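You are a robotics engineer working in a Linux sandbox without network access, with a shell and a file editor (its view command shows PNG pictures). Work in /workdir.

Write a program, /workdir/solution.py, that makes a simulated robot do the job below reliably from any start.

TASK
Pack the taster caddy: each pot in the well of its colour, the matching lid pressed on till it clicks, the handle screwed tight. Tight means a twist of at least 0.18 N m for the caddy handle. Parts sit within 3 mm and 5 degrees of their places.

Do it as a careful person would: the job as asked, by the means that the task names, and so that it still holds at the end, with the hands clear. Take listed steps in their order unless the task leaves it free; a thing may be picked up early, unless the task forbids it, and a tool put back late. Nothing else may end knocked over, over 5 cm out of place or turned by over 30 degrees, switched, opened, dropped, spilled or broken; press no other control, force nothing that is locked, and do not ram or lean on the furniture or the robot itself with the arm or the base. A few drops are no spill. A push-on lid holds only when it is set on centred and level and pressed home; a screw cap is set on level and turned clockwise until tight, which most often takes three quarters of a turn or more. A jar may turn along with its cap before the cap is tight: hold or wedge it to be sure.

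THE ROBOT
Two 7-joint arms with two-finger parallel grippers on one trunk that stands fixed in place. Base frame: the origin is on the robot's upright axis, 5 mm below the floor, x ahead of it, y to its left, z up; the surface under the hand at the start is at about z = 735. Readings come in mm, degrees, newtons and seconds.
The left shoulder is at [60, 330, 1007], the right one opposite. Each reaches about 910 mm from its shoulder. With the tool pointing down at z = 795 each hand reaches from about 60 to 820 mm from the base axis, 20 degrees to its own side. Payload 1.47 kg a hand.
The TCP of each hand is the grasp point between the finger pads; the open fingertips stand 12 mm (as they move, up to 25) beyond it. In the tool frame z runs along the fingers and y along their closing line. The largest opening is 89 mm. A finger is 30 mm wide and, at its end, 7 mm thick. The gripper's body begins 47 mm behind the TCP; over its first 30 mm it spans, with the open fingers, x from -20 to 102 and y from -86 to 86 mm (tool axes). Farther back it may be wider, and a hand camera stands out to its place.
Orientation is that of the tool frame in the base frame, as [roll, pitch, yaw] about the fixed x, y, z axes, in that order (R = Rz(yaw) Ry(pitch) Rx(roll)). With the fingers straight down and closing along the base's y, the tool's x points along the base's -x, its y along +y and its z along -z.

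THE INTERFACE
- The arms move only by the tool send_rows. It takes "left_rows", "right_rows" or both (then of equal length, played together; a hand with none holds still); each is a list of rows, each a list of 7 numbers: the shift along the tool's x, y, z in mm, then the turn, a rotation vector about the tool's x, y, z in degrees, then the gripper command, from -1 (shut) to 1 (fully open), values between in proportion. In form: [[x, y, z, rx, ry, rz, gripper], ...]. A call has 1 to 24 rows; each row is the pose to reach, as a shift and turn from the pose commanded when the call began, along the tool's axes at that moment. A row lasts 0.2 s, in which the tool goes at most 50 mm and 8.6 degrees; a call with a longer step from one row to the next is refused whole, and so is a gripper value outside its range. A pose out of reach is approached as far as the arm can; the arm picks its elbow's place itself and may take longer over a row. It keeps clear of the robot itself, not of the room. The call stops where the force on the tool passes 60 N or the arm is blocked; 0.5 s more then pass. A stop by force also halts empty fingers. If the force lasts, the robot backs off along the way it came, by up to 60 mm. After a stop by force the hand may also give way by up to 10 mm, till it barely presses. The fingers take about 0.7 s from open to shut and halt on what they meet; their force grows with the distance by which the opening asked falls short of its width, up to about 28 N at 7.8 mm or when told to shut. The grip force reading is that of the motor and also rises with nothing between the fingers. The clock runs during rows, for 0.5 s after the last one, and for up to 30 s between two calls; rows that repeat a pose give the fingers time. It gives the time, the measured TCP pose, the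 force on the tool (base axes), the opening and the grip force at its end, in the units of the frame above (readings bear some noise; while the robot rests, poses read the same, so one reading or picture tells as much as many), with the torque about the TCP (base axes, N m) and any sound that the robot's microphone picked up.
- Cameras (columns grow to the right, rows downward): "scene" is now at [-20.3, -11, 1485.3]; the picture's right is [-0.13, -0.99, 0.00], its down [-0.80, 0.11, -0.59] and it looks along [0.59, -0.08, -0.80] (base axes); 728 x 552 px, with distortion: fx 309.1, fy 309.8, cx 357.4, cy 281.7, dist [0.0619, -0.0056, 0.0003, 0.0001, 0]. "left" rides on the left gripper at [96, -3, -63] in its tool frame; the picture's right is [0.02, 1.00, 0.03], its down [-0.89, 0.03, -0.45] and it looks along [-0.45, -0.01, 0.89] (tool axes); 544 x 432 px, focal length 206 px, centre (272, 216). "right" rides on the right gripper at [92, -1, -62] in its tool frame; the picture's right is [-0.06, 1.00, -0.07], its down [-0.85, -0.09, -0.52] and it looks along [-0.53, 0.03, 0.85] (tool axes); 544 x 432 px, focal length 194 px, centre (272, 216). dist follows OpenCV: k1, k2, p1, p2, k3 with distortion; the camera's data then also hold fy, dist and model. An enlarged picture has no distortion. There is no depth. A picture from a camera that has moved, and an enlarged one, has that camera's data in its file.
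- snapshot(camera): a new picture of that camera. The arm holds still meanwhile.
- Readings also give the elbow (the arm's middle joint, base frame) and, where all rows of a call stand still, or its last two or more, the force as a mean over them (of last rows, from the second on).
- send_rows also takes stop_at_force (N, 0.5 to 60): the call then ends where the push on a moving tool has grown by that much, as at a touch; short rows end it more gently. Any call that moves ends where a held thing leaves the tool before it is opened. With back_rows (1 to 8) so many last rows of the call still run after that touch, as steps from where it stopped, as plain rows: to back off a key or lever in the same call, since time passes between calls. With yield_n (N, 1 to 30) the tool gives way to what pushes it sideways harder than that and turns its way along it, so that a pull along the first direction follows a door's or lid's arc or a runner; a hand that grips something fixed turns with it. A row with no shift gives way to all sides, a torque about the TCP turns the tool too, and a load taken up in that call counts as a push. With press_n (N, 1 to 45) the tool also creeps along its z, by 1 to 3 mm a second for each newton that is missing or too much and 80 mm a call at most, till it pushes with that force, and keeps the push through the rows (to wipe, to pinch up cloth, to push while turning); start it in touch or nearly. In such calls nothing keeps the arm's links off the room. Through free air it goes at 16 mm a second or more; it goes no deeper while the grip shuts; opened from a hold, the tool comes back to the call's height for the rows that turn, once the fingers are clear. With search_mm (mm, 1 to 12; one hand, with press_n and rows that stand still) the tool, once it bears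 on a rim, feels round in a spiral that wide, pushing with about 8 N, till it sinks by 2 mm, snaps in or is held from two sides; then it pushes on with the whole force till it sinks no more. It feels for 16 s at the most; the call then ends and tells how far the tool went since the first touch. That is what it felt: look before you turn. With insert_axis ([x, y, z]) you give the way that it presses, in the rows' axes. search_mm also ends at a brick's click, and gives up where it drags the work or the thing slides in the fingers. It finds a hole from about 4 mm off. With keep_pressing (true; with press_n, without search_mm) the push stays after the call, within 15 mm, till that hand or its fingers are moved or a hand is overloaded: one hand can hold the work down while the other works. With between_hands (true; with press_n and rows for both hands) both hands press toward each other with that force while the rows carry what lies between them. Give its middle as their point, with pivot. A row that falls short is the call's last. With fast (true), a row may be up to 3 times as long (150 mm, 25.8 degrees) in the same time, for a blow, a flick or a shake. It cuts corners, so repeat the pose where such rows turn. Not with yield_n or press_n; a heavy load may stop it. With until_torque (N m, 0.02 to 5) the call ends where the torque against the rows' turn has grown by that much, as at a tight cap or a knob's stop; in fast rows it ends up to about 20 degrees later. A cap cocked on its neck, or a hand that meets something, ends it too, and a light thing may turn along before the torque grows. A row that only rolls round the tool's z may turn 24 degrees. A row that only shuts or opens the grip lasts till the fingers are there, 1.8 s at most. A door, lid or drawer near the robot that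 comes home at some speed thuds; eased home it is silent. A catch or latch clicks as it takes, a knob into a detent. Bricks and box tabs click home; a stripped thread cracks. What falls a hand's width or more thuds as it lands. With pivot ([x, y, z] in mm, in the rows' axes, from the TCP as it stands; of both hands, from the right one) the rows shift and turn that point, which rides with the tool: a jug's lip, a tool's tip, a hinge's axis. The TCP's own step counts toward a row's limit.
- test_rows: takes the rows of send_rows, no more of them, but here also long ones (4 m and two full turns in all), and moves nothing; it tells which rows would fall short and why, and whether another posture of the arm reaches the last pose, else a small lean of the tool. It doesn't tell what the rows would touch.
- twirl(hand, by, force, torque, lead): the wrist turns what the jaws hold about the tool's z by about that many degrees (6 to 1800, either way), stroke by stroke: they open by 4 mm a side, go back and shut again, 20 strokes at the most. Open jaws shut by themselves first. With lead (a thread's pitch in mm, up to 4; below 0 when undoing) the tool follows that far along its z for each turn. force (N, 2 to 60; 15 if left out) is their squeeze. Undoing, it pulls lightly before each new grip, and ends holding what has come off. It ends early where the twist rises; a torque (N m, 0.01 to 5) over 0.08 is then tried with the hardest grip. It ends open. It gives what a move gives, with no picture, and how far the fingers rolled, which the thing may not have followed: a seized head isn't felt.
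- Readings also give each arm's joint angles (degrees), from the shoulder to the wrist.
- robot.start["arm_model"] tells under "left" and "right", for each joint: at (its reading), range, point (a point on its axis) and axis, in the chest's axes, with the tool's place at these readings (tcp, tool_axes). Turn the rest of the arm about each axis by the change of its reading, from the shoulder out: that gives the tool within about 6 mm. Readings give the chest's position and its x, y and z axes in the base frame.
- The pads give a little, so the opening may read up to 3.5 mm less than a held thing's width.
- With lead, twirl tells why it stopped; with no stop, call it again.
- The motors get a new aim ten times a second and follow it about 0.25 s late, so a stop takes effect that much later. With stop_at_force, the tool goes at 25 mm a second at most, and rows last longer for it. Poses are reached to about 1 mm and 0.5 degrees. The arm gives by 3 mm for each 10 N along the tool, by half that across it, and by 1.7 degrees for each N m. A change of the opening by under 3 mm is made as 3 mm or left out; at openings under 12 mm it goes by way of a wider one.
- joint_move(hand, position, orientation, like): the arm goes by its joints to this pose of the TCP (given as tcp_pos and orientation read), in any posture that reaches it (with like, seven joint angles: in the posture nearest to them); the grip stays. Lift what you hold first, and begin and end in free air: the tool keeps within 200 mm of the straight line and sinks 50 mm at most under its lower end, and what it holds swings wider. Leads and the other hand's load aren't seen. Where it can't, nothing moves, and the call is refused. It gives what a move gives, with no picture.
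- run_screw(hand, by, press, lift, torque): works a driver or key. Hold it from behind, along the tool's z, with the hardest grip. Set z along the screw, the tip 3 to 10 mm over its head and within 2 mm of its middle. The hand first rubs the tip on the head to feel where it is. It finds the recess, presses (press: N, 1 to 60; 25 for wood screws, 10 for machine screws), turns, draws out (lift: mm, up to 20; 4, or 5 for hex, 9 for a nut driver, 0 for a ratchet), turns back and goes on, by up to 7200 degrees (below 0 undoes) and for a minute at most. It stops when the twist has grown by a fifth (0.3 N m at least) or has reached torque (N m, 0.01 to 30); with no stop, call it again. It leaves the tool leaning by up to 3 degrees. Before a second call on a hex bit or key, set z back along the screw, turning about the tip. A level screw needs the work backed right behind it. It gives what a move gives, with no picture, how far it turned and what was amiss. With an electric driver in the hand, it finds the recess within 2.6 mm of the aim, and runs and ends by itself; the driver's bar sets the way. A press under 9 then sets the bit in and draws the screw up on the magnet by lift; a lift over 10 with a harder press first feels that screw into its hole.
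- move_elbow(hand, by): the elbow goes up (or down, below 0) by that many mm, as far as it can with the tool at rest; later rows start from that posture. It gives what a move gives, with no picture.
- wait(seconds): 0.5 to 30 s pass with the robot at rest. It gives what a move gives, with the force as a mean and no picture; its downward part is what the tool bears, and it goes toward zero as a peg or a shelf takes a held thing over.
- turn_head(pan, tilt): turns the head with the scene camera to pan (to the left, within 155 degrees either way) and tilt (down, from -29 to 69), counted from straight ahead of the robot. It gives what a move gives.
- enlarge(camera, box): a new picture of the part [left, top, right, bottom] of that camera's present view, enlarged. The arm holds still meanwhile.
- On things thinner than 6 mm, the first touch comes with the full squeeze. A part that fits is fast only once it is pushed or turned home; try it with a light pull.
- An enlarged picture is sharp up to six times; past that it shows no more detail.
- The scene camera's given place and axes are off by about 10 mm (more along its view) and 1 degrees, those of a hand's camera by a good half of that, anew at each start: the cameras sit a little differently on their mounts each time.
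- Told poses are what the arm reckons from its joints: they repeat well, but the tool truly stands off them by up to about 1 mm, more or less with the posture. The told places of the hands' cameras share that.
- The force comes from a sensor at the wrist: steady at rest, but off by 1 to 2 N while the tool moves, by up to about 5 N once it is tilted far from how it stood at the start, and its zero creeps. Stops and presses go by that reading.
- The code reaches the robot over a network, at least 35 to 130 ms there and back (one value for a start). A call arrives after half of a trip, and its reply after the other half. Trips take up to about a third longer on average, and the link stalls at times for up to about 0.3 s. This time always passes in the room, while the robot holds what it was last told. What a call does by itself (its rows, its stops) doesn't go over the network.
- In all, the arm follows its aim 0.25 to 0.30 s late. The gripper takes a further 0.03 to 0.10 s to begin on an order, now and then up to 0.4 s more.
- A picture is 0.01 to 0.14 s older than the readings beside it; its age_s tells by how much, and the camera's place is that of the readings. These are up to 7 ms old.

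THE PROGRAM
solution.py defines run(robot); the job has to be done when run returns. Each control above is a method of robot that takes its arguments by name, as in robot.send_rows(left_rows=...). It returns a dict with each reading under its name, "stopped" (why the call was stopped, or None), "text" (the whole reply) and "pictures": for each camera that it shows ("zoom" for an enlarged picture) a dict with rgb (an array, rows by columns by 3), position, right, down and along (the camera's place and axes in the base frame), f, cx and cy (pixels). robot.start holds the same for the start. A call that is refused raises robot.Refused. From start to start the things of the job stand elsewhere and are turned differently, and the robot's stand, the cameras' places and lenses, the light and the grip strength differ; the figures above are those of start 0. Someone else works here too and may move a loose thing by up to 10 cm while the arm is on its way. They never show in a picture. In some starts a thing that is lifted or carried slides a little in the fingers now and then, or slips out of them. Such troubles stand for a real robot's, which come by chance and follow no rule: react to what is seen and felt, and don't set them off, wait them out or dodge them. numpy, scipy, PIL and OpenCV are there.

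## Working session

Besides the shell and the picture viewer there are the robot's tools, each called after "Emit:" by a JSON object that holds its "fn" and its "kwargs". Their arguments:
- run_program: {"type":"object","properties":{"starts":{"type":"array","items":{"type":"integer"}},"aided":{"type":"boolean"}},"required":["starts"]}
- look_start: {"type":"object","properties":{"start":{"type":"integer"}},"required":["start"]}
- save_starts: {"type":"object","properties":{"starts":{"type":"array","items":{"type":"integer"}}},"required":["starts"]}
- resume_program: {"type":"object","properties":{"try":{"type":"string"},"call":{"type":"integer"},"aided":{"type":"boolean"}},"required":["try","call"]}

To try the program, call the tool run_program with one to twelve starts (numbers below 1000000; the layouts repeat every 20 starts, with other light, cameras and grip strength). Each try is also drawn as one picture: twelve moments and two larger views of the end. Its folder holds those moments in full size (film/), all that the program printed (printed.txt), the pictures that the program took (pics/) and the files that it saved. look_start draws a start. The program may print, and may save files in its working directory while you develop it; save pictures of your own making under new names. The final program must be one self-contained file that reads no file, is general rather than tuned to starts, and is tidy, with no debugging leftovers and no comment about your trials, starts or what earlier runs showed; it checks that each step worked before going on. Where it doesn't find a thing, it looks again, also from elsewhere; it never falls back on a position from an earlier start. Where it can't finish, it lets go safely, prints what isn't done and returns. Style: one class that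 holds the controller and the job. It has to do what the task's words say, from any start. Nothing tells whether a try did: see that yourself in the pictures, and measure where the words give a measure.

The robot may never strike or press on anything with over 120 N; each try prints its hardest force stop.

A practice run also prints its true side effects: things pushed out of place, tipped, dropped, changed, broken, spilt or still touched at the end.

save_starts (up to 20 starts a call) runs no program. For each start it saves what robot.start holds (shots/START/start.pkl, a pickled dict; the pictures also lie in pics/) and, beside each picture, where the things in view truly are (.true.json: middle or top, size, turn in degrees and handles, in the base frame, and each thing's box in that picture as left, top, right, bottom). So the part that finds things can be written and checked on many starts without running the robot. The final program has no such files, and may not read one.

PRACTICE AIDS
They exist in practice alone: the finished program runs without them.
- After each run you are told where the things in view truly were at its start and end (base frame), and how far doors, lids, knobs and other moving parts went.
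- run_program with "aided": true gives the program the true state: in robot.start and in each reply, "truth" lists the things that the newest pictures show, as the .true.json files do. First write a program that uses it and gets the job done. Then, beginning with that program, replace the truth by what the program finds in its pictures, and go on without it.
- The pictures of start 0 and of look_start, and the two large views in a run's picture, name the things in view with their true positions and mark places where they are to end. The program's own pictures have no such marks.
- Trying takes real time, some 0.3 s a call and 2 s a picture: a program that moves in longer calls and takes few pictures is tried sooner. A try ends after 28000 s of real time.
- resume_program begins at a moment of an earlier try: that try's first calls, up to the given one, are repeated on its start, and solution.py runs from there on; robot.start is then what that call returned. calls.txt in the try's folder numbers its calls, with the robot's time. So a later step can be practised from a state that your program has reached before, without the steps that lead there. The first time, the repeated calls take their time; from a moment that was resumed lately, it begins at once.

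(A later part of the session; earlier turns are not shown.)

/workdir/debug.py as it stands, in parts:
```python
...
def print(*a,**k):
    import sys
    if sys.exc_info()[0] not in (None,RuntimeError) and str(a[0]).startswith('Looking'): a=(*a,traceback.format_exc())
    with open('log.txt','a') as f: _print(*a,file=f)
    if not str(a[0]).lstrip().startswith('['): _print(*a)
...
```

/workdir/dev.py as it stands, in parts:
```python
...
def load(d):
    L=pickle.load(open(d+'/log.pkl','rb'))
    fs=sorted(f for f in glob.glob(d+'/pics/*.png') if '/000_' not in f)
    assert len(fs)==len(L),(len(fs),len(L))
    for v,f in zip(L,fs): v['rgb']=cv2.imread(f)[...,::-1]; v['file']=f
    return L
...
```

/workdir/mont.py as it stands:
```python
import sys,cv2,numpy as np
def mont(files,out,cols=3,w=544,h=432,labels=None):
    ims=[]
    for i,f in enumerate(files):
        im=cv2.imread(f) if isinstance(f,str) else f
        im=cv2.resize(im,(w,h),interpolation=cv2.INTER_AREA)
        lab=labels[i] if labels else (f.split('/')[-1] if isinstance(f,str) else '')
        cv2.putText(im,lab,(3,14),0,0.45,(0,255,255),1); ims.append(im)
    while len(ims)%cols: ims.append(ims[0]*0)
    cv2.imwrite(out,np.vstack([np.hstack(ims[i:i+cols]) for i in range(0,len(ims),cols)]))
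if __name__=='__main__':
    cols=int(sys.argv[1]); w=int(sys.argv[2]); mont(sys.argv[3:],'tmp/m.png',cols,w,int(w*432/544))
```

Emit:
{"fn": "run_program", "kwargs": {"starts": [40017,41038,42049,43074,44099,45100,46121,47142,48166,49190]}}

```text
start 40017: the program ran to its end; ended at 937 s after 523 calls; force stops 0; side effects: none; picture: runs/059_start40017/film.png
truly, at the start (base frame, mm): taster caddy middle [557.0, 190.0, 757.0], turned -70.0 degrees; red cracker pot middle [710.0, -100.0, 773.0], turned -73.0 degrees; green cracker pot middle [579.0, 471.0, 773.0], turned 78.0 degrees; orange cracker pot middle [590.0, -59.0, 773.0], turned 56.0 degrees; cream cracker pot middle [343.0, 248.0, 765.0], turned -12.0 degrees; red pot lid middle [354.0, 444.0, 750.0], turned -71.0 degrees; green pot lid middle [425.0, -142.0, 748.0], turned -101.0 degrees; orange pot lid middle [440.0, 429.0, 750.0], turned -71.0 degrees; cream pot lid middle [505.0, 18.0, 750.0], turned 94.0 degrees; caddy handle middle [604.0, 88.0, 752.0], turned 98.0 degrees; caddy parts board middle [570.0, -66.0, 740.0], turned -86.0 degrees; caddy parts board middle [478.0, 401.0, 740.0], turned -70.0 degrees
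truly, at the end (base frame, mm): taster caddy middle [501.0, 193.0, 757.0], turned -67.0 degrees; red cracker pot middle [527.0, 258.0, 775.0], turned -26.0 degrees; green cracker pot middle [564.0, 167.0, 775.0], turned 42.0 degrees; orange cracker pot middle [435.0, 219.0, 775.0], turned 79.0 degrees; cream cracker pot middle [474.0, 128.0, 775.0], turned -24.0 degrees; red pot lid middle [527.0, 258.0, 801.0], turned -96.0 degrees; green pot lid middle [564.0, 167.0, 801.0], turned -53.0 degrees; orange pot lid middle [435.0, 219.0, 801.0], turned -107.0 degrees; cream pot lid middle [474.0, 128.0, 801.0], turned 105.0 degrees; caddy handle middle [501.0, 193.0, 818.0], turned -45.0 degrees; brown mailer right front ear middle [556.0, -651.0, 738.0], turned to -0.0 degrees (shut 90.0, open 0.0)
truly, parts that move: brown mailer right front ear turns from 90 (shut) to 0 (open) degrees: -0 at the start, -0 to -0 on the way, -0 at the end; brown mailer left inner wall turns from 90 (shut) to 0 (open) degrees: 0 at the start, 0 to 0 on the way, 0 at the end; brown mailer left front ear turns from 90 (shut) to 0 (open) degrees: -0 at the start, -0 to -0 on the way, -0 at the end; brown mailer left wall top turns from 90 (shut) to 0 (open) degrees: 0 at the start, 0 to 0 on the way, 0 at the end; brown mailer left outer wall turns from 90 (shut) to 0 (open) degrees: 0 at the start, 0 to 0 on the way, 0 at the end
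Looking again: the caddy isn't in the same place in all views.
The handle is tight at 0.38 N m.
The caddy is packed.

start 41038: the program ran to its end; ended at 807 s after 457 calls; force stops 0; side effects: none; picture: runs/059_start41038/film.png
truly, at the start (base frame, mm): taster caddy middle [503.0, 118.0, 742.0], turned -103.0 degrees; red cracker pot middle [527.0, -153.0, 757.0], turned -114.0 degrees; green cracker pot middle [728.0, 221.0, 749.0], turned 174.0 degrees; orange cracker pot middle [696.0, 374.0, 757.0], turned 27.0 degrees; cream cracker pot middle [564.0, -23.0, 757.0], turned -158.0 degrees; red pot lid middle [486.0, 306.0, 737.0], turned 33.0 degrees; green pot lid middle [418.0, -10.0, 737.0], turned -116.0 degrees; orange pot lid middle [548.0, 386.0, 737.0], turned 56.0 degrees; cream pot lid middle [331.0, -143.0, 729.0], turned -20.0 degrees; caddy handle middle [658.0, -29.0, 742.0], turned 30.0 degrees; caddy parts board middle [515.0, -96.0, 727.0], turned -95.0 degrees; caddy parts board middle [597.0, 356.0, 727.0], turned -115.0 degrees; brown mailer left lid wing middle [470.0, -342.0, 725.0], turned to 0.0 degrees (shut 90.0, open 0.0); brown mailer left back ear middle [383.0, -369.0, 725.0], turned to 0.0 degrees (shut 90.0, open 0.0); brown mailer left inner wall middle [277.0, -353.0, 725.0], turned to 0.0 degrees (shut 90.0, open 0.0); brown mailer left wall top middle [291.0, -379.0, 725.0], turned to 0.0 degrees (shut 90.0, open 0.0)
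truly, at the end (base frame, mm): taster caddy middle [498.0, 120.0, 742.0], turned -106.0 degrees; red cracker pot middle [552.0, 151.0, 759.0], turned -92.0 degrees; green cracker pot middle [529.0, 65.0, 759.0], turned 147.0 degrees; orange cracker pot middle [467.0, 176.0, 759.0], turned 0.0 degrees; cream cracker pot middle [443.0, 89.0, 759.0], turned -161.0 degrees; red pot lid middle [552.0, 151.0, 782.0], turned 20.0 degrees; green pot lid middle [529.0, 65.0, 782.0], turned -106.0 degrees; orange pot lid middle [467.0, 176.0, 782.0], turned 29.0 degrees; cream pot lid middle [443.0, 89.0, 782.0], turned 1.0 degrees; caddy handle middle [498.0, 120.0, 797.0], turned -10.0 degrees; brown mailer right front ear middle [339.0, -665.0, 725.0], turned to -0.0 degrees (shut 90.0, open 0.0); brown mailer front wall middle [283.0, -557.0, 725.0], turned to 0.0 degrees (shut 90.0, open 0.0); cracker sample box middle [319.0, -860.0, 738.0], turned -17.0 degrees; brown mailer right outer wall middle [418.0, -629.0, 725.0], turned to 0.0 degrees (shut 90.0, open 0.0); brown mailer right wall top middle [431.0, -655.0, 725.0], turned to 0.0 degrees (shut 90.0, open 0.0); brown mailer right inner wall middle [444.0, -681.0, 725.0], turned to 0.0 degrees (shut 90.0, open 0.0)
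truly, parts that move: brown mailer left lid wing turns from 90 (shut) to 0 (open) degrees: 0 at the start, 0 to 0 on the way, 0 at the end; brown mailer left back ear turns from 90 (shut) to 0 (open) degrees: 0 at the start, 0 to 0 on the way, 0 at the end; brown mailer left inner wall turns from 90 (shut) to 0 (open) degrees: 0 at the start, 0 to 0 on the way, 0 at the end; brown mailer left wall top turns from 90 (shut) to 0 (open) degrees: 0 at the start, 0 to 0 on the way, 0 at the end; brown mailer tuck flap turns from 90 (shut) to 0 (open) degrees: -0 at the start, -0 to -0 on the way, -0 at the end; brown mailer right front ear turns from 90 (shut) to 0 (open) degrees: -0 at the start, -0 to -0 on the way, -0 at the end; brown mailer front wall turns from 90 (shut) to 0 (open) degrees: 0 at the start, 0 to 0 on the way, 0 at the end; brown mailer right outer wall turns from 90 (shut) to 0 (open) degrees: 0 at the start, 0 to 0 on the way, 0 at the end
The handle is tight at 0.43 N m.
The caddy is packed.

start 42049: the program ran to its end; ended at 913 s after 520 calls; force stops 0; side effects: none; picture: runs/059_start42049/film.png
truly, at the start (base frame, mm): taster caddy middle [536.0, -55.0, 750.0], turned -57.0 degrees; red cracker pot middle [646.0, 221.0, 766.0], turned -93.0 degrees; green cracker pot middle [444.0, 250.0, 766.0], turned -138.0 degrees; orange cracker pot middle [551.0, -239.0, 766.0], turned -99.0 degrees; cream cracker pot middle [682.0, -351.0, 766.0], turned 179.0 degrees; red pot lid middle [490.0, -259.0, 745.0], turned 88.0 degrees; green pot lid middle [411.0, -216.0, 742.0], turned 10.0 degrees; orange pot lid middle [565.0, -359.0, 745.0], turned -91.0 degrees; cream pot lid middle [609.0, 138.0, 745.0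], turned -85.0 degrees; caddy handle middle [622.0, -237.0, 750.0], turned 170.0 degrees; caddy parts board middle [552.0, -312.0, 736.0], turned 92.0 degrees; caddy parts board middle [581.0, 184.0, 736.0], turned 91.0 degrees; brown mailer left lid wing middle [615.0, -600.0, 733.0], turned to 0.0 degrees (shut 90.0, open 0.0); brown mailer left back ear middle [533.0, -639.0, 733.0], turned to 0.0 degrees (shut 90.0, open 0.0)
truly, at the end (base frame, mm): taster caddy middle [533.0, -56.0, 750.0], turned -58.0 degrees; red cracker pot middle [546.0, 5.0, 767.0], turned -118.0 degrees; green cracker pot middle [594.0, -70.0, 767.0], turned -174.0 degrees; orange cracker pot middle [471.0, -42.0, 767.0], turned -77.0 degrees; cream cracker pot middle [519.0, -117.0, 767.0], turned -155.0 degrees; red pot lid middle [546.0, 5.0, 790.0], turned 111.0 degrees; green pot lid middle [594.0, -70.0, 790.0], turned 32.0 degrees; orange pot lid middle [471.0, -42.0, 790.0], turned -55.0 degrees; cream pot lid middle [519.0, -117.0, 790.0], turned -109.0 degrees; caddy handle middle [533.0, -56.0, 806.0], turned 154.0 degrees; brown mailer left front ear middle [391.0, -739.0, 733.0], turned to -0.0 degrees (shut 90.0, open 0.0); brown mailer left inner wall middle [426.0, -638.0, 733.0], turned to 0.0 degrees (shut 90.0, open 0.0); brown mailer left wall top middle [443.0, -662.0, 733.0], turned to 0.0 degrees (shut 90.0, open 0.0); brown mailer left outer wall middle [460.0, -686.0, 733.0], turned to 0.0 degrees (shut 90.0, open 0.0); brown mailer front wall middle [461.0, -839.0, 733.0], turned to 0.0 degrees (shut 90.0, open 0.0); brown mailer left back ear middle [533.0, -639.0, 733.0], turned to 0.0 degrees (shut 90.0, open 0.0)
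truly, parts that move: brown mailer left lid wing turns from 90 (shut) to 0 (open) degrees: 0 at the start, 0 to 0 on the way, 0 at the end; brown mailer left back ear turns from 90 (shut) to 0 (open) degrees: 0 at the start, 0 to 0 on the way, 0 at the end; brown mailer left front ear turns from 90 (shut) to 0 (open) degrees: -0 at the start, -0 to -0 on the way, -0 at the end; brown mailer left inner wall turns from 90 (shut) to 0 (open) degrees: 0 at the start, 0 to 0 on the way, 0 at the end; brown mailer left wall top turns from 90 (shut) to 0 (open) degrees: 0 at the start, 0 to 0 on the way, 0 at the end; brown mailer left outer wall turns from 90 (shut) to 0 (open) degrees: 0 at the start, 0 to 0 on the way, 0 at the end; brown mailer front wall turns from 90 (shut) to 0 (open) degrees: 0 at the start, 0 to 0 on the way, 0 at the end; brown mailer tuck flap turns from 90 (shut) to 0 (open) degrees: -0 at the start, -0 to -0 on the way, -0 at the end
Looking again: the handle slipped out of the fingers.
The handle is tight at 0.34 N m.
The caddy is packed.

start 43074: the program ran to its end; ended at 1078 s after 562 calls; force stops 0; side effects: none; picture: runs/059_start43074/film.png
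truly, at the start (base frame, mm): taster caddy middle [698.0, -51.0, 743.0], turned 67.0 degrees; red cracker pot middle [555.0, -338.0, 759.0], turned -177.0 degrees; green cracker pot middle [710.0, 281.0, 759.0], turned -102.0 degrees; orange cracker pot middle [723.0, 132.0, 759.0], turned -85.0 degrees; cream cracker pot middle [517.0, -147.0, 759.0], turned -81.0 degrees; red pot lid middle [529.0, 161.0, 735.0], turned 111.0 degrees; green pot lid middle [598.0, 138.0, 735.0], turned -96.0 degrees; orange pot lid middle [709.0, -310.0, 735.0], turned -112.0 degrees; cream pot lid middle [632.0, -372.0, 735.0], turned 116.0 degrees; caddy handle middle [577.0, -211.0, 746.0], turned -152.0 degrees; caddy parts board middle [582.0, -271.0, 725.0], turned -118.0 degrees; caddy parts board middle [644.0, 210.0, 725.0], turned -108.0 degrees; brown mailer left inner wall middle [387.0, -487.0, 723.0], turned to 0.0 degrees (shut 90.0, open 0.0); brown mailer left back ear middle [470.0, -554.0, 723.0], turned to 0.0 degrees (shut 90.0, open 0.0); brown mailer left wall top middle [386.0, -516.0, 723.0], turned to 0.0 degrees (shut 90.0, open 0.0); brown mailer left lid wing middle [559.0, -576.0, 723.0], turned to 0.0 degrees (shut 90.0, open 0.0)
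truly, at the end (base frame, mm): taster caddy middle [682.0, -52.0, 743.0], turned 67.0 degrees; red cracker pot middle [613.0, -79.0, 762.0], turned -152.0 degrees; green cracker pot middle [654.0, 16.0, 762.0], turned -127.0 degrees; orange cracker pot middle [709.0, -120.0, 762.0], turned -74.0 degrees; cream cracker pot middle [749.0, -25.0, 762.0], turned 117.0 degrees; red pot lid middle [613.0, -79.0, 789.0], turned 87.0 degrees; green pot lid middle [654.0, 16.0, 789.0], turned -108.0 degrees; orange pot lid middle [709.0, -120.0, 789.0], turned -100.0 degrees; cream pot lid middle [749.0, -25.0, 789.0], turned 104.0 degrees; caddy handle middle [682.0, -52.0, 807.0], turned -31.0 degrees; brown mailer front wall middle [289.0, -666.0, 723.0], turned to 0.0 degrees (shut 90.0, open 0.0); brown mailer right front ear middle [282.0, -788.0, 723.0], turned to -0.0 degrees (shut 90.0, open 0.0); brown mailer middle [376.0, -671.0, 723.0], turned -93.0 degrees; brown mailer left front ear middle [297.0, -544.0, 723.0], turned to -0.0 degrees (shut 90.0, open 0.0); brown mailer right outer wall middle [369.0, -796.0, 723.0], turned to 0.0 degrees (shut 90.0, open 0.0); brown mailer right wall top middle [367.0, -826.0, 723.0], turned to 0.0 degrees (shut 90.0, open 0.0)
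truly, parts that move: brown mailer left inner wall turns from 90 (shut) to 0 (open) degrees: 0 at the start, 0 to 0 on the way, 0 at the end; brown mailer left back ear turns from 90 (shut) to 0 (open) degrees: 0 at the start, 0 to 0 on the way, 0 at the end; brown mailer left wall top turns from 90 (shut) to 0 (open) degrees: 0 at the start, 0 to 0 on the way, 0 at the end; brown mailer left lid wing turns from 90 (shut) to 0 (open) degrees: 0 at the start, 0 to 0 on the way, 0 at the end; brown mailer left outer wall turns from 90 (shut) to 0 (open) degrees: 0 at the start, 0 to 0 on the way, 0 at the end; brown mailer front wall turns from 90 (shut) to 0 (open) degrees: 0 at the start, 0 to 0 on the way, 0 at the end; brown mailer right front ear turns from 90 (shut) to 0 (open) degrees: -0 at the start, -0 to -0 on the way, -0 at the end; brown mailer left front ear turns from 90 (shut) to 0 (open) degrees: -0 at the start, -0 to -0 on the way, -0 at the end
Looking again: the cream pot slipped out of the fingers.
Looking again: the handle slipped out of the fingers.
The handle is tight at 0.38 N m.
The caddy is packed.

start 44099: the program ran to its end; ended at 774 s after 460 calls; force stops 0; side effects: none; picture: runs/059_start44099/film.png
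truly, at the start (base frame, mm): taster caddy middle [695.0, 27.0, 748.0], turned -83.0 degrees; red cracker pot middle [495.0, -149.0, 760.0], turned -10.0 degrees; green cracker pot middle [786.0, 333.0, 756.0], turned 8.0 degrees; orange cracker pot middle [804.0, -191.0, 760.0], turned -12.0 degrees; cream cracker pot middle [762.0, 186.0, 759.0], turned -108.0 degrees; red pot lid middle [480.0, 196.0, 741.0], turned 87.0 degrees; green pot lid middle [579.0, -140.0, 741.0], turned -125.0 degrees; orange pot lid middle [660.0, 313.0, 741.0], turned -31.0 degrees; cream pot lid middle [538.0, -292.0, 741.0], turned 163.0 degrees; caddy handle middle [731.0, -254.0, 751.0], turned -53.0 degrees; caddy parts board middle [601.0, 253.0, 731.0], turned -86.0 degrees; caddy parts board middle [652.0, -224.0, 731.0], turned -88.0 degrees
truly, at the end (base frame, mm): taster caddy middle [680.0, 42.0, 748.0], turned -81.0 degrees; red cracker pot middle [719.0, 96.0, 766.0], turned 27.0 degrees; green cracker pot middle [733.0, 2.0, 766.0], turned -17.0 degrees; orange cracker pot middle [625.0, 82.0, 766.0], turned 66.0 degrees; cream cracker pot middle [639.0, -14.0, 766.0], turned -159.0 degrees; red pot lid middle [719.0, 96.0, 792.0], turned 88.0 degrees; green pot lid middle [733.0, 2.0, 791.0], turned -126.0 degrees; orange pot lid middle [625.0, 82.0, 791.0], turned -56.0 degrees; cream pot lid middle [639.0, -14.0, 791.0], turned -173.0 degrees; caddy handle middle [680.0, 42.0, 807.0], turned -25.0 degrees; brown mailer left front ear middle [499.0, -640.0, 729.0], turned to -0.0 degrees (shut 90.0, open 0.0); brown mailer left inner wall middle [527.0, -537.0, 729.0], turned to 0.0 degrees (shut 90.0, open 0.0); brown mailer left wall top middle [545.0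, -559.0, 729.0], turned to 0.0 degrees (shut 90.0, open 0.0); brown mailer front wall middle [575.0, -735.0, 729.0], turned to 0.0 degrees (shut 90.0, open 0.0); brown mailer left outer wall middle [564.0, -583.0, 729.0], turned to 0.0 degrees (shut 90.0, open 0.0)
truly, parts that move: brown mailer left front ear turns from 90 (shut) to 0 (open) degrees: -0 at the start, -0 to -0 on the way, -0 at the end; brown mailer left inner wall turns from 90 (shut) to 0 (open) degrees: 0 at the start, 0 to 0 on the way, 0 at the end; brown mailer left wall top turns from 90 (shut) to 0 (open) degrees: 0 at the start, 0 to 0 on the way, 0 at the end; brown mailer front wall turns from 90 (shut) to 0 (open) degrees: 0 at the start, 0 to 0 on the way, 0 at the end; brown mailer left outer wall turns from 90 (shut) to 0 (open) degrees: 0 at the start, 0 to 0 on the way, 0 at the end; brown mailer left lid wing turns from 90 (shut) to 0 (open) degrees: 0 at the start, 0 to 0 on the way, 0 at the end; brown mailer left back ear turns from 90 (shut) to 0 (open) degrees: 0 at the start, 0 to 0 on the way, 0 at the end; brown mailer tuck flap turns from 90 (shut) to 0 (open) degrees: -0 at the start, -0 to -0 on the way, -0 at the end
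The handle is tight at 0.40 N m.
The caddy is packed.

start 45100: the program ran to its end; ended at 729 s after 434 calls; force stops 0; side effects: none; picture: runs/059_start45100/film.png
truly, at the start (base frame, mm): taster caddy middle [601.0, -33.0, 757.0], turned -163.0 degrees; red cracker pot middle [663.0, -196.0, 774.0], turned -109.0 degrees; green cracker pot middle [511.0, -338.0, 774.0], turned -122.0 degrees; orange cracker pot middle [426.0, 237.0, 774.0], turned 36.0 degrees; cream cracker pot middle [638.0, 282.0, 774.0], turned 121.0 degrees; red pot lid middle [583.0, 182.0, 750.0], turned 75.0 degrees; green pot lid middle [467.0, -258.0, 750.0], turned 62.0 degrees; orange pot lid middle [438.0, 131.0, 750.0], turned 111.0 degrees; cream pot lid middle [388.0, -152.0, 746.0], turned -114.0 degrees; caddy handle middle [427.0, -350.0, 758.0], turned -116.0 degrees; caddy parts board middle [549.0, 207.0, 739.0], turned -89.0 degrees; caddy parts board middle [540.0, -263.0, 739.0], turned -90.0 degrees; brown mailer left front ear middle [547.0, -605.0, 737.0], turned to -0.0 degrees (shut 90.0, open 0.0)
truly, at the end (base frame, mm): taster caddy middle [600.0, -33.0, 757.0], turned -163.0 degrees; red cracker pot middle [664.0, -68.0, 776.0], turned -97.0 degrees; green cracker pot middle [565.0, -99.0, 776.0], turned -98.0 degrees; orange cracker pot middle [633.0, 31.0, 776.0], turned 24.0 degrees; cream cracker pot middle [534.0, -1.0, 776.0], turned 98.0 degrees; red pot lid middle [664.0, -68.0, 803.0], turned 50.0 degrees; green pot lid middle [565.0, -99.0, 803.0], turned 74.0 degrees; orange pot lid middle [633.0, 31.0, 803.0], turned 87.0 degrees; cream pot lid middle [534.0, -1.0, 803.0], turned -125.0 degrees; caddy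 handle middle [600.0, -33.0, 820.0], turned 17.0 degrees; brown mailer right front ear middle [379.0, -782.0, 737.0], turned to -0.0 degrees (shut 90.0, open 0.0); brown mailer front wall middle [462.0, -693.0, 737.0], turned to 0.0 degrees (shut 90.0, open 0.0); brown mailer right wall top middle [420.0, -865.0, 737.0], turned to 0.0 degrees (shut 90.0, open 0.0); brown mailer right outer wall middle [440.0, -844.0, 737.0], turned to 0.0 degrees (shut 90.0, open 0.0); brown mailer right inner wall middle [399.0, -887.0, 737.0], turned to 0.0 degrees (shut 90.0, open 0.0); brown mailer middle [526.0, -753.0, 737.0], turned -133.0 degrees
truly, parts that move: brown mailer left front ear turns from 90 (shut) to 0 (open) degrees: -0 at the start, -0 to -0 on the way, -0 at the end; brown mailer right front ear turns from 90 (shut) to 0 (open) degrees: -0 at the start, -0 to -0 on the way, -0 at the end; brown mailer front wall turns from 90 (shut) to 0 (open) degrees: 0 at the start, 0 to 0 on the way, 0 at the end; brown mailer right wall top turns from 90 (shut) to 0 (open) degrees: 0 at the start, 0 to 0 on the way, 0 at the end; brown mailer right outer wall turns from 90 (shut) to 0 (open) degrees: 0 at the start, 0 to 0 on the way, 0 at the end; brown mailer right inner wall turns from 90 (shut) to 0 (open) degrees: 0 at the start, 0 to 0 on the way, 0 at the end; brown mailer left inner wall turns from 90 (shut) to 0 (open) degrees: 0 at the start, 0 to 0 on the way, 0 at the end; brown mailer left wall top turns from 90 (shut) to 0 (open) degrees: 0 at the start, 0 to 0 on the way, 0 at the end
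The handle is tight at 0.60 N m.
The caddy is packed.

start 46121: the program ran to its end; ended at 894 s after 507 calls; force stops 0; side effects: none; picture: runs/059_start46121/film.png
truly, at the start (base frame, mm): taster caddy middle [629.0, 44.0, 760.0], turned -78.0 degrees; red cracker pot middle [541.0, 280.0, 776.0], turned -60.0 degrees; green cracker pot middle [665.0, 252.0, 776.0], turned 13.0 degrees; orange cracker pot middle [618.0, -144.0, 776.0], turned -67.0 degrees; cream cracker pot middle [539.0, -214.0, 776.0], turned -16.0 degrees; red pot lid middle [745.0, -223.0, 754.0], turned 58.0 degrees; green pot lid middle [685.0, 431.0, 752.0], turned 48.0 degrees; orange pot lid middle [524.0, 172.0, 754.0], turned -153.0 degrees; cream pot lid middle [731.0, 274.0, 754.0], turned -80.0 degrees; caddy handle middle [770.0, -116.0, 761.0], turned 44.0 degrees; caddy parts board middle [645.0, -202.0, 744.0], turned 86.0 degrees; caddy parts board middle [574.0, 298.0, 744.0], turned 110.0 degrees
truly, at the end (base frame, mm): taster caddy middle [629.0, 44.0, 760.0], turned -78.0 degrees; red cracker pot middle [666.0, 100.0, 778.0], turned -72.0 degrees; green cracker pot middle [685.0, 6.0, 778.0], turned -11.0 degrees; orange cracker pot middle [571.0, 83.0, 778.0], turned -43.0 degrees; cream cracker pot middle [590.0, -13.0, 778.0], turned -4.0 degrees; red pot lid middle [666.0, 100.0, 803.0], turned 70.0 degrees; green pot lid middle [685.0, 6.0, 803.0], turned -1.0 degrees; orange pot lid middle [571.0, 83.0, 803.0], turned -165.0 degrees; cream pot lid middle [590.0, -13.0, 803.0], turned -103.0 degrees; caddy handle middle [629.0, 44.0, 820.0], turned 9.0 degrees; brown mailer right front ear middle [541.0, -650.0, 741.0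], turned to -0.0 degrees (shut 90.0, open 0.0); brown mailer right inner wall middle [573.0, -752.0, 741.0], turned to 0.0 degrees (shut 90.0, open 0.0); brown mailer right wall top middle [590.0, -728.0, 741.0], turned to 0.0 degrees (shut 90.0, open 0.0)
truly, parts that move: brown mailer right front ear turns from 90 (shut) to 0 (open) degrees: -0 at the start, -0 to -0 on the way, -0 at the end; brown mailer right inner wall turns from 90 (shut) to 0 (open) degrees: 0 at the start, 0 to 0 on the way, 0 at the end; brown mailer right wall top turns from 90 (shut) to 0 (open) degrees: 0 at the start, 0 to 0 on the way, 0 at the end; brown mailer left front ear turns from 90 (shut) to 0 (open) degrees: -0 at the start, -0 to -0 on the way, -0 at the end; brown mailer left inner wall turns from 90 (shut) to 0 (open) degrees: 0 at the start, 0 to 0 on the way, 0 at the end; brown mailer left wall top turns from 90 (shut) to 0 (open) degrees: 0 at the start, 0 to 0 on the way, 0 at the end; brown mailer left outer wall turns from 90 (shut) to 0 (open) degrees: 0 at the start, 0 to 0 on the way, 0 at the end; brown mailer front wall turns from 90 (shut) to 0 (open) degrees: 0 at the start, 0 to 0 on the way, 0 at the end
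The handle is tight at 0.37 N m.
The caddy is packed.

start 47142: the program ran to its end; ended at 764 s after 432 calls; force stops 0; side effects: none; picture: runs/059_start47142/film.png
truly, at the start (base frame, mm): taster caddy middle [580.0, 130.0, 747.0], turned 8.0 degrees; red cracker pot middle [543.0, -143.0, 763.0], turned 29.0 degrees; green cracker pot middle [611.0, 417.0, 755.0], turned 80.0 degrees; orange cracker pot middle [368.0, -96.0, 758.0], turned -82.0 degrees; cream cracker pot middle [550.0, 297.0, 763.0], turned -16.0 degrees; red pot lid middle [341.0, 225.0, 740.0], turned 78.0 degrees; green pot lid middle [352.0, 346.0, 742.0], turned -120.0 degrees; orange pot lid middle [569.0, -63.0, 742.0], turned 25.0 degrees; cream pot lid middle [412.0, -180.0, 742.0], turned 125.0 degrees; caddy handle middle [453.0, -92.0, 752.0], turned -127.0 degrees; caddy parts board middle [528.0, -153.0, 732.0], turned -100.0 degrees; caddy parts board middle [451.0, 336.0, 732.0], turned -86.0 degrees; caddy leaflet middle [848.0, 58.0, 861.0], turned -92.0 degrees
truly, at the end (base frame, mm): taster caddy middle [577.0, 132.0, 747.0], turned 8.0 degrees; red cracker pot middle [526.0, 172.0, 765.0], turned 53.0 degrees; green cracker pot middle [616.0, 183.0, 765.0], turned 55.0 degrees; orange cracker pot middle [537.0, 81.0, 765.0], turned -46.0 degrees; cream cracker pot middle [629.0, 93.0, 765.0], turned -40.0 degrees; red pot lid middle [526.0, 172.0, 788.0], turned 115.0 degrees; green pot lid middle [616.0, 183.0, 788.0], turned -132.0 degrees; orange pot lid middle [537.0, 81.0, 788.0], turned 36.0 degrees; cream pot lid middle [629.0, 93.0, 788.0], turned 162.0 degrees; caddy handle middle [577.0, 132.0, 804.0], turned -85.0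 degrees; brown mailer left front ear middle [355.0, -550.0, 730.0], turned to -0.0 degrees (shut 90.0, open 0.0); brown mailer front wall middle [425.0, -650.0, 730.0], turned to 0.0 degrees (shut 90.0, open 0.0); brown mailer right front ear middle [497.0, -748.0, 730.0], turned to -0.0 degrees (shut 90.0, open 0.0); brown mailer left outer wall middle [424.0, -497.0, 730.0], turned to 0.0 degrees (shut 90.0, open 0.0); brown mailer middle [497.0, -599.0, 730.0], turned -54.0 degrees; brown mailer left wall top middle [407.0, -472.0, 730.0], turned to 0.0 degrees (shut 90.0, open 0.0)
truly, parts that move: brown mailer left front ear turns from 90 (shut) to 0 (open) degrees: -0 at the start, -0 to -0 on the way, -0 at the end; brown mailer front wall turns from 90 (shut) to 0 (open) degrees: 0 at the start, 0 to 0 on the way, 0 at the end; brown mailer right front ear turns from 90 (shut) to 0 (open) degrees: -0 at the start, -0 to -0 on the way, -0 at the end; brown mailer left outer wall turns from 90 (shut) to 0 (open) degrees: 0 at the start, 0 to 0 on the way, 0 at the end; brown mailer left wall top turns from 90 (shut) to 0 (open) degrees: 0 at the start, 0 to 0 on the way, 0 at the end; brown mailer left lid wing turns from 90 (shut) to 0 (open) degrees: 0 at the start, 0 to 0 on the way, 0 at the end; brown mailer left back ear turns from 90 (shut) to 0 (open) degrees: 0 at the start, 0 to 0 on the way, 0 at the end; brown mailer left inner wall turns from 90 (shut) to 0 (open) degrees: 0 at the start, 0 to 0 on the way, 0 at the end
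The handle is tight at 0.46 N m.
The caddy is packed.

start 48166: the program ran to its end; ended at 817 s after 469 calls; force stops 0; side effects: none; picture: runs/059_start48166/film.png
truly, at the start (base frame, mm): taster caddy middle [586.0, -28.0, 749.0], turned -163.0 degrees; red cracker pot middle [710.0, -392.0, 757.0], turned -146.0 degrees; green cracker pot middle [590.0, -342.0, 765.0], turned -19.0 degrees; orange cracker pot middle [554.0, 257.0, 765.0], turned -103.0 degrees; cream cracker pot middle [739.0, 235.0, 765.0], turned -74.0 degrees; red pot lid middle [499.0, 135.0, 742.0], turned 169.0 degrees; green pot lid middle [490.0, -324.0, 742.0], turned -39.0 degrees; orange pot lid middle [751.0, 162.0, 742.0], turned 36.0 degrees; cream pot lid middle [482.0, -215.0, 742.0], turned -63.0 degrees; caddy handle middle [603.0, -181.0, 748.0], turned 143.0 degrees; caddy parts board middle [629.0, 210.0, 732.0], turned -89.0 degrees; caddy parts board middle [620.0, -263.0, 732.0], turned -83.0 degrees; brown mailer left lid wing middle [537.0, -513.0, 729.0], turned to 0.0 degrees (shut 90.0, open 0.0)
truly, at the end (base frame, mm): taster caddy middle [586.0, -29.0, 749.0], turned -164.0 degrees; red cracker pot middle [647.0, -64.0, 767.0], turned -122.0 degrees; green cracker pot middle [551.0, -92.0, 767.0], turned 6.0 degrees; orange cracker pot middle [618.0, 33.0, 767.0], turned -129.0 degrees; cream cracker pot middle [523.0, 4.0, 767.0], turned -98.0 degrees; red pot lid middle [647.0, -64.0, 793.0], turned 151.0 degrees; green pot lid middle [551.0, -92.0, 793.0], turned -14.0 degrees; orange pot lid middle [618.0, 33.0, 793.0], turned 23.0 degrees; cream pot lid middle [523.0, 4.0, 793.0], turned -45.0 degrees; caddy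 handle middle [586.0, -29.0, 810.0], turned 107.0 degrees; brown mailer left front ear middle [379.0, -724.0, 729.0], turned to -0.0 degrees (shut 90.0, open 0.0); brown mailer left inner wall middle [375.0, -617.0, 729.0], turned to 0.0 degrees (shut 90.0, open 0.0); brown mailer left wall top middle [399.0, -633.0, 729.0], turned to 0.0 degrees (shut 90.0, open 0.0); brown mailer left outer wall middle [424.0, -650.0, 729.0], turned to 0.0 degrees (shut 90.0, open 0.0); brown mailer left back ear middle [475.0, -579.0, 729.0], turned to 0.0 degrees (shut 90.0, open 0.0); brown mailer front wall middle [480.0, -792.0, 729.0], turned to 0.0 degrees (shut 90.0, open 0.0)
truly, parts that move: brown mailer left lid wing turns from 90 (shut) to 0 (open) degrees: 0 at the start, 0 to 0 on the way, 0 at the end; brown mailer left front ear turns from 90 (shut) to 0 (open) degrees: -0 at the start, -0 to -0 on the way, -0 at the end; brown mailer left inner wall turns from 90 (shut) to 0 (open) degrees: 0 at the start, 0 to 0 on the way, 0 at the end; brown mailer left wall top turns from 90 (shut) to 0 (open) degrees: 0 at the start, 0 to 0 on the way, 0 at the end; brown mailer left outer wall turns from 90 (shut) to 0 (open) degrees: 0 at the start, 0 to 0 on the way, 0 at the end; brown mailer left back ear turns from 90 (shut) to 0 (open) degrees: 0 at the start, 0 to 0 on the way, 0 at the end; brown mailer front wall turns from 90 (shut) to 0 (open) degrees: 0 at the start, 0 to 0 on the way, 0 at the end; brown mailer tuck flap turns from 90 (shut) to 0 (open) degrees: -0 at the start, -0 to -0 on the way, -0 at the end
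The handle is tight at 0.42 N m.
The caddy is packed.

start 49190: the program ran to its end; ended at 956 s after 494 calls; force stops 0; side effects: none; picture: runs/059_start49190/film.png
truly, at the start (base frame, mm): taster caddy middle [496.0, 112.0, 743.0], turned -89.0 degrees; red cracker pot middle [594.0, -221.0, 759.0], turned 85.0 degrees; green cracker pot middle [412.0, 288.0, 759.0], turned -82.0 degrees; orange cracker pot middle [582.0, 356.0, 759.0], turned -87.0 degrees; cream cracker pot middle [660.0, -195.0, 759.0], turned 149.0 degrees; red pot lid middle [350.0, 156.0, 729.0], turned -20.0 degrees; green pot lid middle [462.0, -127.0, 737.0], turned -77.0 degrees; orange pot lid middle [383.0, 359.0, 737.0], turned -54.0 degrees; cream pot lid middle [469.0, -198.0, 737.0], turned -124.0 degrees; caddy handle middle [663.0, -96.0, 747.0], turned -126.0 degrees; caddy parts board middle [562.0, -135.0, 727.0], turned -85.0 degrees; caddy parts board middle [469.0, 347.0, 727.0], turned -83.0 degrees
truly, at the end (base frame, mm): taster caddy middle [495.0, 111.0, 743.0], turned -91.0 degrees; red cracker pot middle [544.0, 158.0, 761.0], turned 120.0 degrees; green cracker pot middle [543.0, 61.0, 761.0], turned -108.0 degrees; orange cracker pot middle [446.0, 160.0, 761.0], turned -112.0 degrees; cream cracker pot middle [446.0, 63.0, 761.0], turned -176.0 degrees; red pot lid middle [544.0, 158.0, 787.0], turned -33.0 degrees; green pot lid middle [543.0, 61.0, 787.0], turned -67.0 degrees; orange pot lid middle [446.0, 160.0, 787.0], turned -80.0 degrees; cream pot lid middle [446.0, 63.0, 787.0], turned -101.0 degrees; caddy handle middle [495.0, 111.0, 803.0], turned 139.0 degrees; brown mailer front wall middle [479.0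, -662.0, 724.0], turned to 0.0 degrees (shut 90.0, open 0.0); brown mailer left front ear middle [452.0, -543.0, 724.0], turned to -0.0 degrees (shut 90.0, open 0.0); brown mailer right front ear middle [509.0, -780.0, 724.0], turned to -0.0 degrees (shut 90.0, open 0.0); brown mailer middle [565.0, -641.0, 724.0], turned -77.0 degrees
truly, parts that move: brown mailer front wall turns from 90 (shut) to 0 (open) degrees: 0 at the start, 0 to 0 on the way, 0 at the end; brown mailer left front ear turns from 90 (shut) to 0 (open) degrees: -0 at the start, -0 to -0 on the way, -0 at the end; brown mailer right front ear turns from 90 (shut) to 0 (open) degrees: -0 at the start, -0 to -0 on the way, -0 at the end; brown mailer left inner wall turns from 90 (shut) to 0 (open) degrees: 0 at the start, 0 to 0 on the way, 0 at the end; brown mailer left wall top turns from 90 (shut) to 0 (open) degrees: 0 at the start, 0 to 0 on the way, 0 at the end; brown mailer left back ear turns from 90 (shut) to 0 (open) degrees: 0 at the start, 0 to 0 on the way, 0 at the end; brown mailer left lid wing turns from 90 (shut) to 0 (open) degrees: 0 at the start, 0 to 0 on the way, 0 at the end; brown mailer left outer wall turns from 90 (shut) to 0 (open) degrees: 0 at the start, 0 to 0 on the way, 0 at the end
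Looking again: the fingers didn't close on the cream lid.
Looking again: the cream lid isn't where it was seen.
The handle is tight at 0.41 N m.
The caddy is packed.
```

```bash
cd /workdir; cmp solution.py old/v059/solution.py && echo clean; head -36 runs/059_start40017/calls.txt | cut -d' ' -f1,2,4 | tr '\n' ';'; echo; P=$(ls runs/059_start40017/pics/*zoom.png | sed -n 4,9p); for f in $P; do python3 -c "import json,sys;print('$f'[-12:],json.load(open('${f%.png}.json'))['position'])"; done; python3 mont.py 3 330 $P && cp tmp/m.png tmp/cal40017.png; python3 - <<'E'
import cv2,glob,numpy as np
T=[]
for d in sorted(glob.glob('runs/059_*')):
    im=cv2.imread(sorted(glob.glob(d+'/film/11_*.png'))[0]); h,w=im.shape[:2]
    c=cv2.resize(im[int(h*.3):int(h*.68),int(w*.28):int(w*.66)],(300,227),interpolation=cv2.INTER_CUBIC)
    cv2.putText(c,d[-5:],(3,15),0,.5,(255,255,255)); T.append(c)
cv2.imwrite('tmp/ends059.png',np.vstack([np.hstack(T[:5]),np.hstack(T[5:])]))
E
```

```text
clean
1 5.5 joint_move;2 8.5 joint_move;3 9.7 turn_head;4 9.8 snapshot;5 9.9 enlarge;6 10.1 enlarge;7 10.4 enlarge;8 17.0 joint_move;9 18.1 wait;10 18.2 enlarge;11 19.8 joint_move;12 20.8 wait;13 20.9 enlarge;14 24.0 joint_move;15 25.1 wait;16 25.2 enlarge;17 27.3 joint_move;18 28.4 wait;19 28.5 enlarge;20 32.3 joint_move;21 33.4 wait;22 33.5 enlarge;23 41.3 send_rows;24 43.2 joint_move;25 45.7 send_rows;26 49.3 send_rows;27 51.0 send_rows;28 52.9 send_rows;29 61.9 joint_move;30 65.2 joint_move;31 66.3 wait;32 66.4 enlarge;33 67.8 joint_move;34 68.9 wait;35 68.9 enlarge;36 72.3 joint_move;
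012_zoom.png [501.6, 266.4, 970.5]
015_zoom.png [519.3, 80.6, 962.7]
019_zoom.png [540.4, 58.6, 1032.8]
022_zoom.png [638.4, 192.4, 943.1]
026_zoom.png [540.2, 71.4, 949.1]
039_zoom.png [438.9, 225.7, 957.3]
```

View /workdir/tmp/cal40017.png

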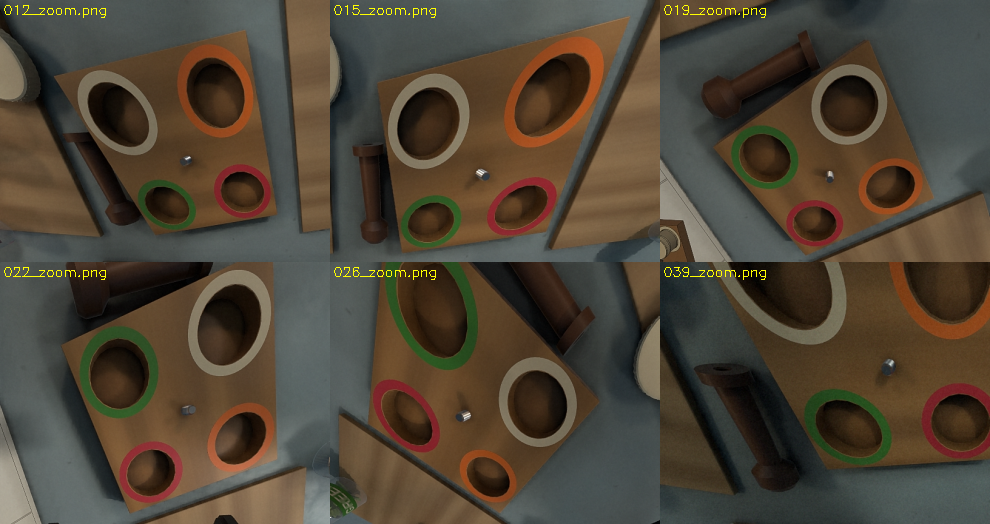

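View /workdir/tmp/ends059.png

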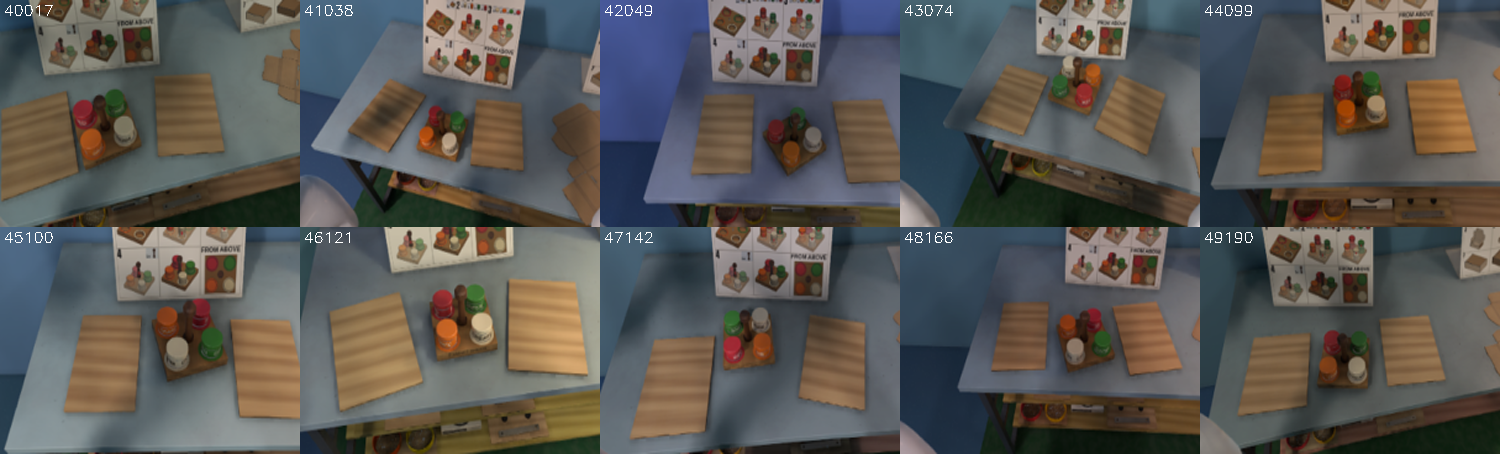

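```bash
cd /workdir && cat > solution.py <<'E'
def run(robot):
    print([l for l in robot.start["text"].splitlines() if "tcp_pos" in l or "wrist_force" in l or "stopped" in l or "heard" in l])
E
```

```text
(no output)
```

Emit:
{"fn": "resume_program", "kwargs": {"try": "059_start40017", "call": 25, "aided": true}}

```text
start 40017: the program ran to its end; ended at 46 s after 0 calls; force stops 0; side effects: none; picture: runs/060_start40017/film.png
truly, at the start (base frame, mm): taster caddy middle [557.0, 190.0, 757.0], turned -70.0 degrees; red cracker pot middle [710.0, -100.0, 773.0], turned -73.0 degrees; green cracker pot middle [579.0, 471.0, 773.0], turned 78.0 degrees; orange cracker pot middle [590.0, -59.0, 773.0], turned 56.0 degrees; cream cracker pot middle [343.0, 248.0, 765.0], turned -12.0 degrees; red pot lid middle [354.0, 444.0, 750.0], turned -71.0 degrees; green pot lid middle [425.0, -142.0, 748.0], turned -101.0 degrees; orange pot lid middle [440.0, 429.0, 750.0], turned -71.0 degrees; cream pot lid middle [505.0, 18.0, 750.0], turned 94.0 degrees; caddy handle middle [604.0, 88.0, 752.0], turned 98.0 degrees; caddy parts board middle [570.0, -66.0, 740.0], turned -86.0 degrees; caddy parts board middle [478.0, 401.0, 740.0], turned -70.0 degrees
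truly, at the end (base frame, mm): taster caddy middle [501.0, 193.0, 757.0], turned -67.0 degrees; red cracker pot middle [710.0, -100.0, 773.0], turned -73.0 degrees; green cracker pot middle [579.0, 471.0, 773.0], turned 78.0 degrees; orange cracker pot middle [590.0, -59.0, 773.0], turned 56.0 degrees; cream cracker pot middle [343.0, 248.0, 765.0], turned -12.0 degrees; red pot lid middle [354.0, 444.0, 750.0], turned -71.0 degrees; green pot lid middle [425.0, -142.0, 748.0], turned -101.0 degrees; orange pot lid middle [440.0, 429.0, 750.0], turned -71.0 degrees; cream pot lid middle [505.0, 18.0, 750.0], turned 94.0 degrees; caddy handle middle [604.0, 88.0, 753.0], turned 98.0 degrees; caddy parts board middle [478.0, 401.0, 740.0], turned -70.0 degrees; caddy parts board middle [570.0, -66.0, 740.0], turned -86.0 degrees; caddy leaflet middle [829.0, 246.0, 869.0], turned -83.0 degrees; brown mailer right front ear middle [556.0, -651.0, 738.0], turned to -0.0 degrees (shut 90.0, open 0.0)
truly, parts that move: brown mailer right front ear turns from 90 (shut) to 0 (open) degrees: -0 at the start, -0 to -0 on the way, -0 at the end
['left_tcp_pos: [493.9, 166.6, 800.3]', 'left_wrist_force: [0.2, -0.2, 0.4]', 'right_tcp_pos: [250.6, -690.1, 1030.7]', 'right_wrist_force: [0.0, 0.4, -0.2]']
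```

```bash
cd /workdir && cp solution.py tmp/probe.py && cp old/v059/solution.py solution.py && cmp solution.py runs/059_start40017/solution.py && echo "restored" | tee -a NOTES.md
```

```text
restored
```

```bash
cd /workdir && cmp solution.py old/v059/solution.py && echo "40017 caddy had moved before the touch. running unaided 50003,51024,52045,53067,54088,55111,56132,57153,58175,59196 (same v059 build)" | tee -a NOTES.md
```

```text
40017 caddy had moved before the touch. running unaided 50003,51024,52045,53067,54088,55111,56132,57153,58175,59196 (same v059 build)
```

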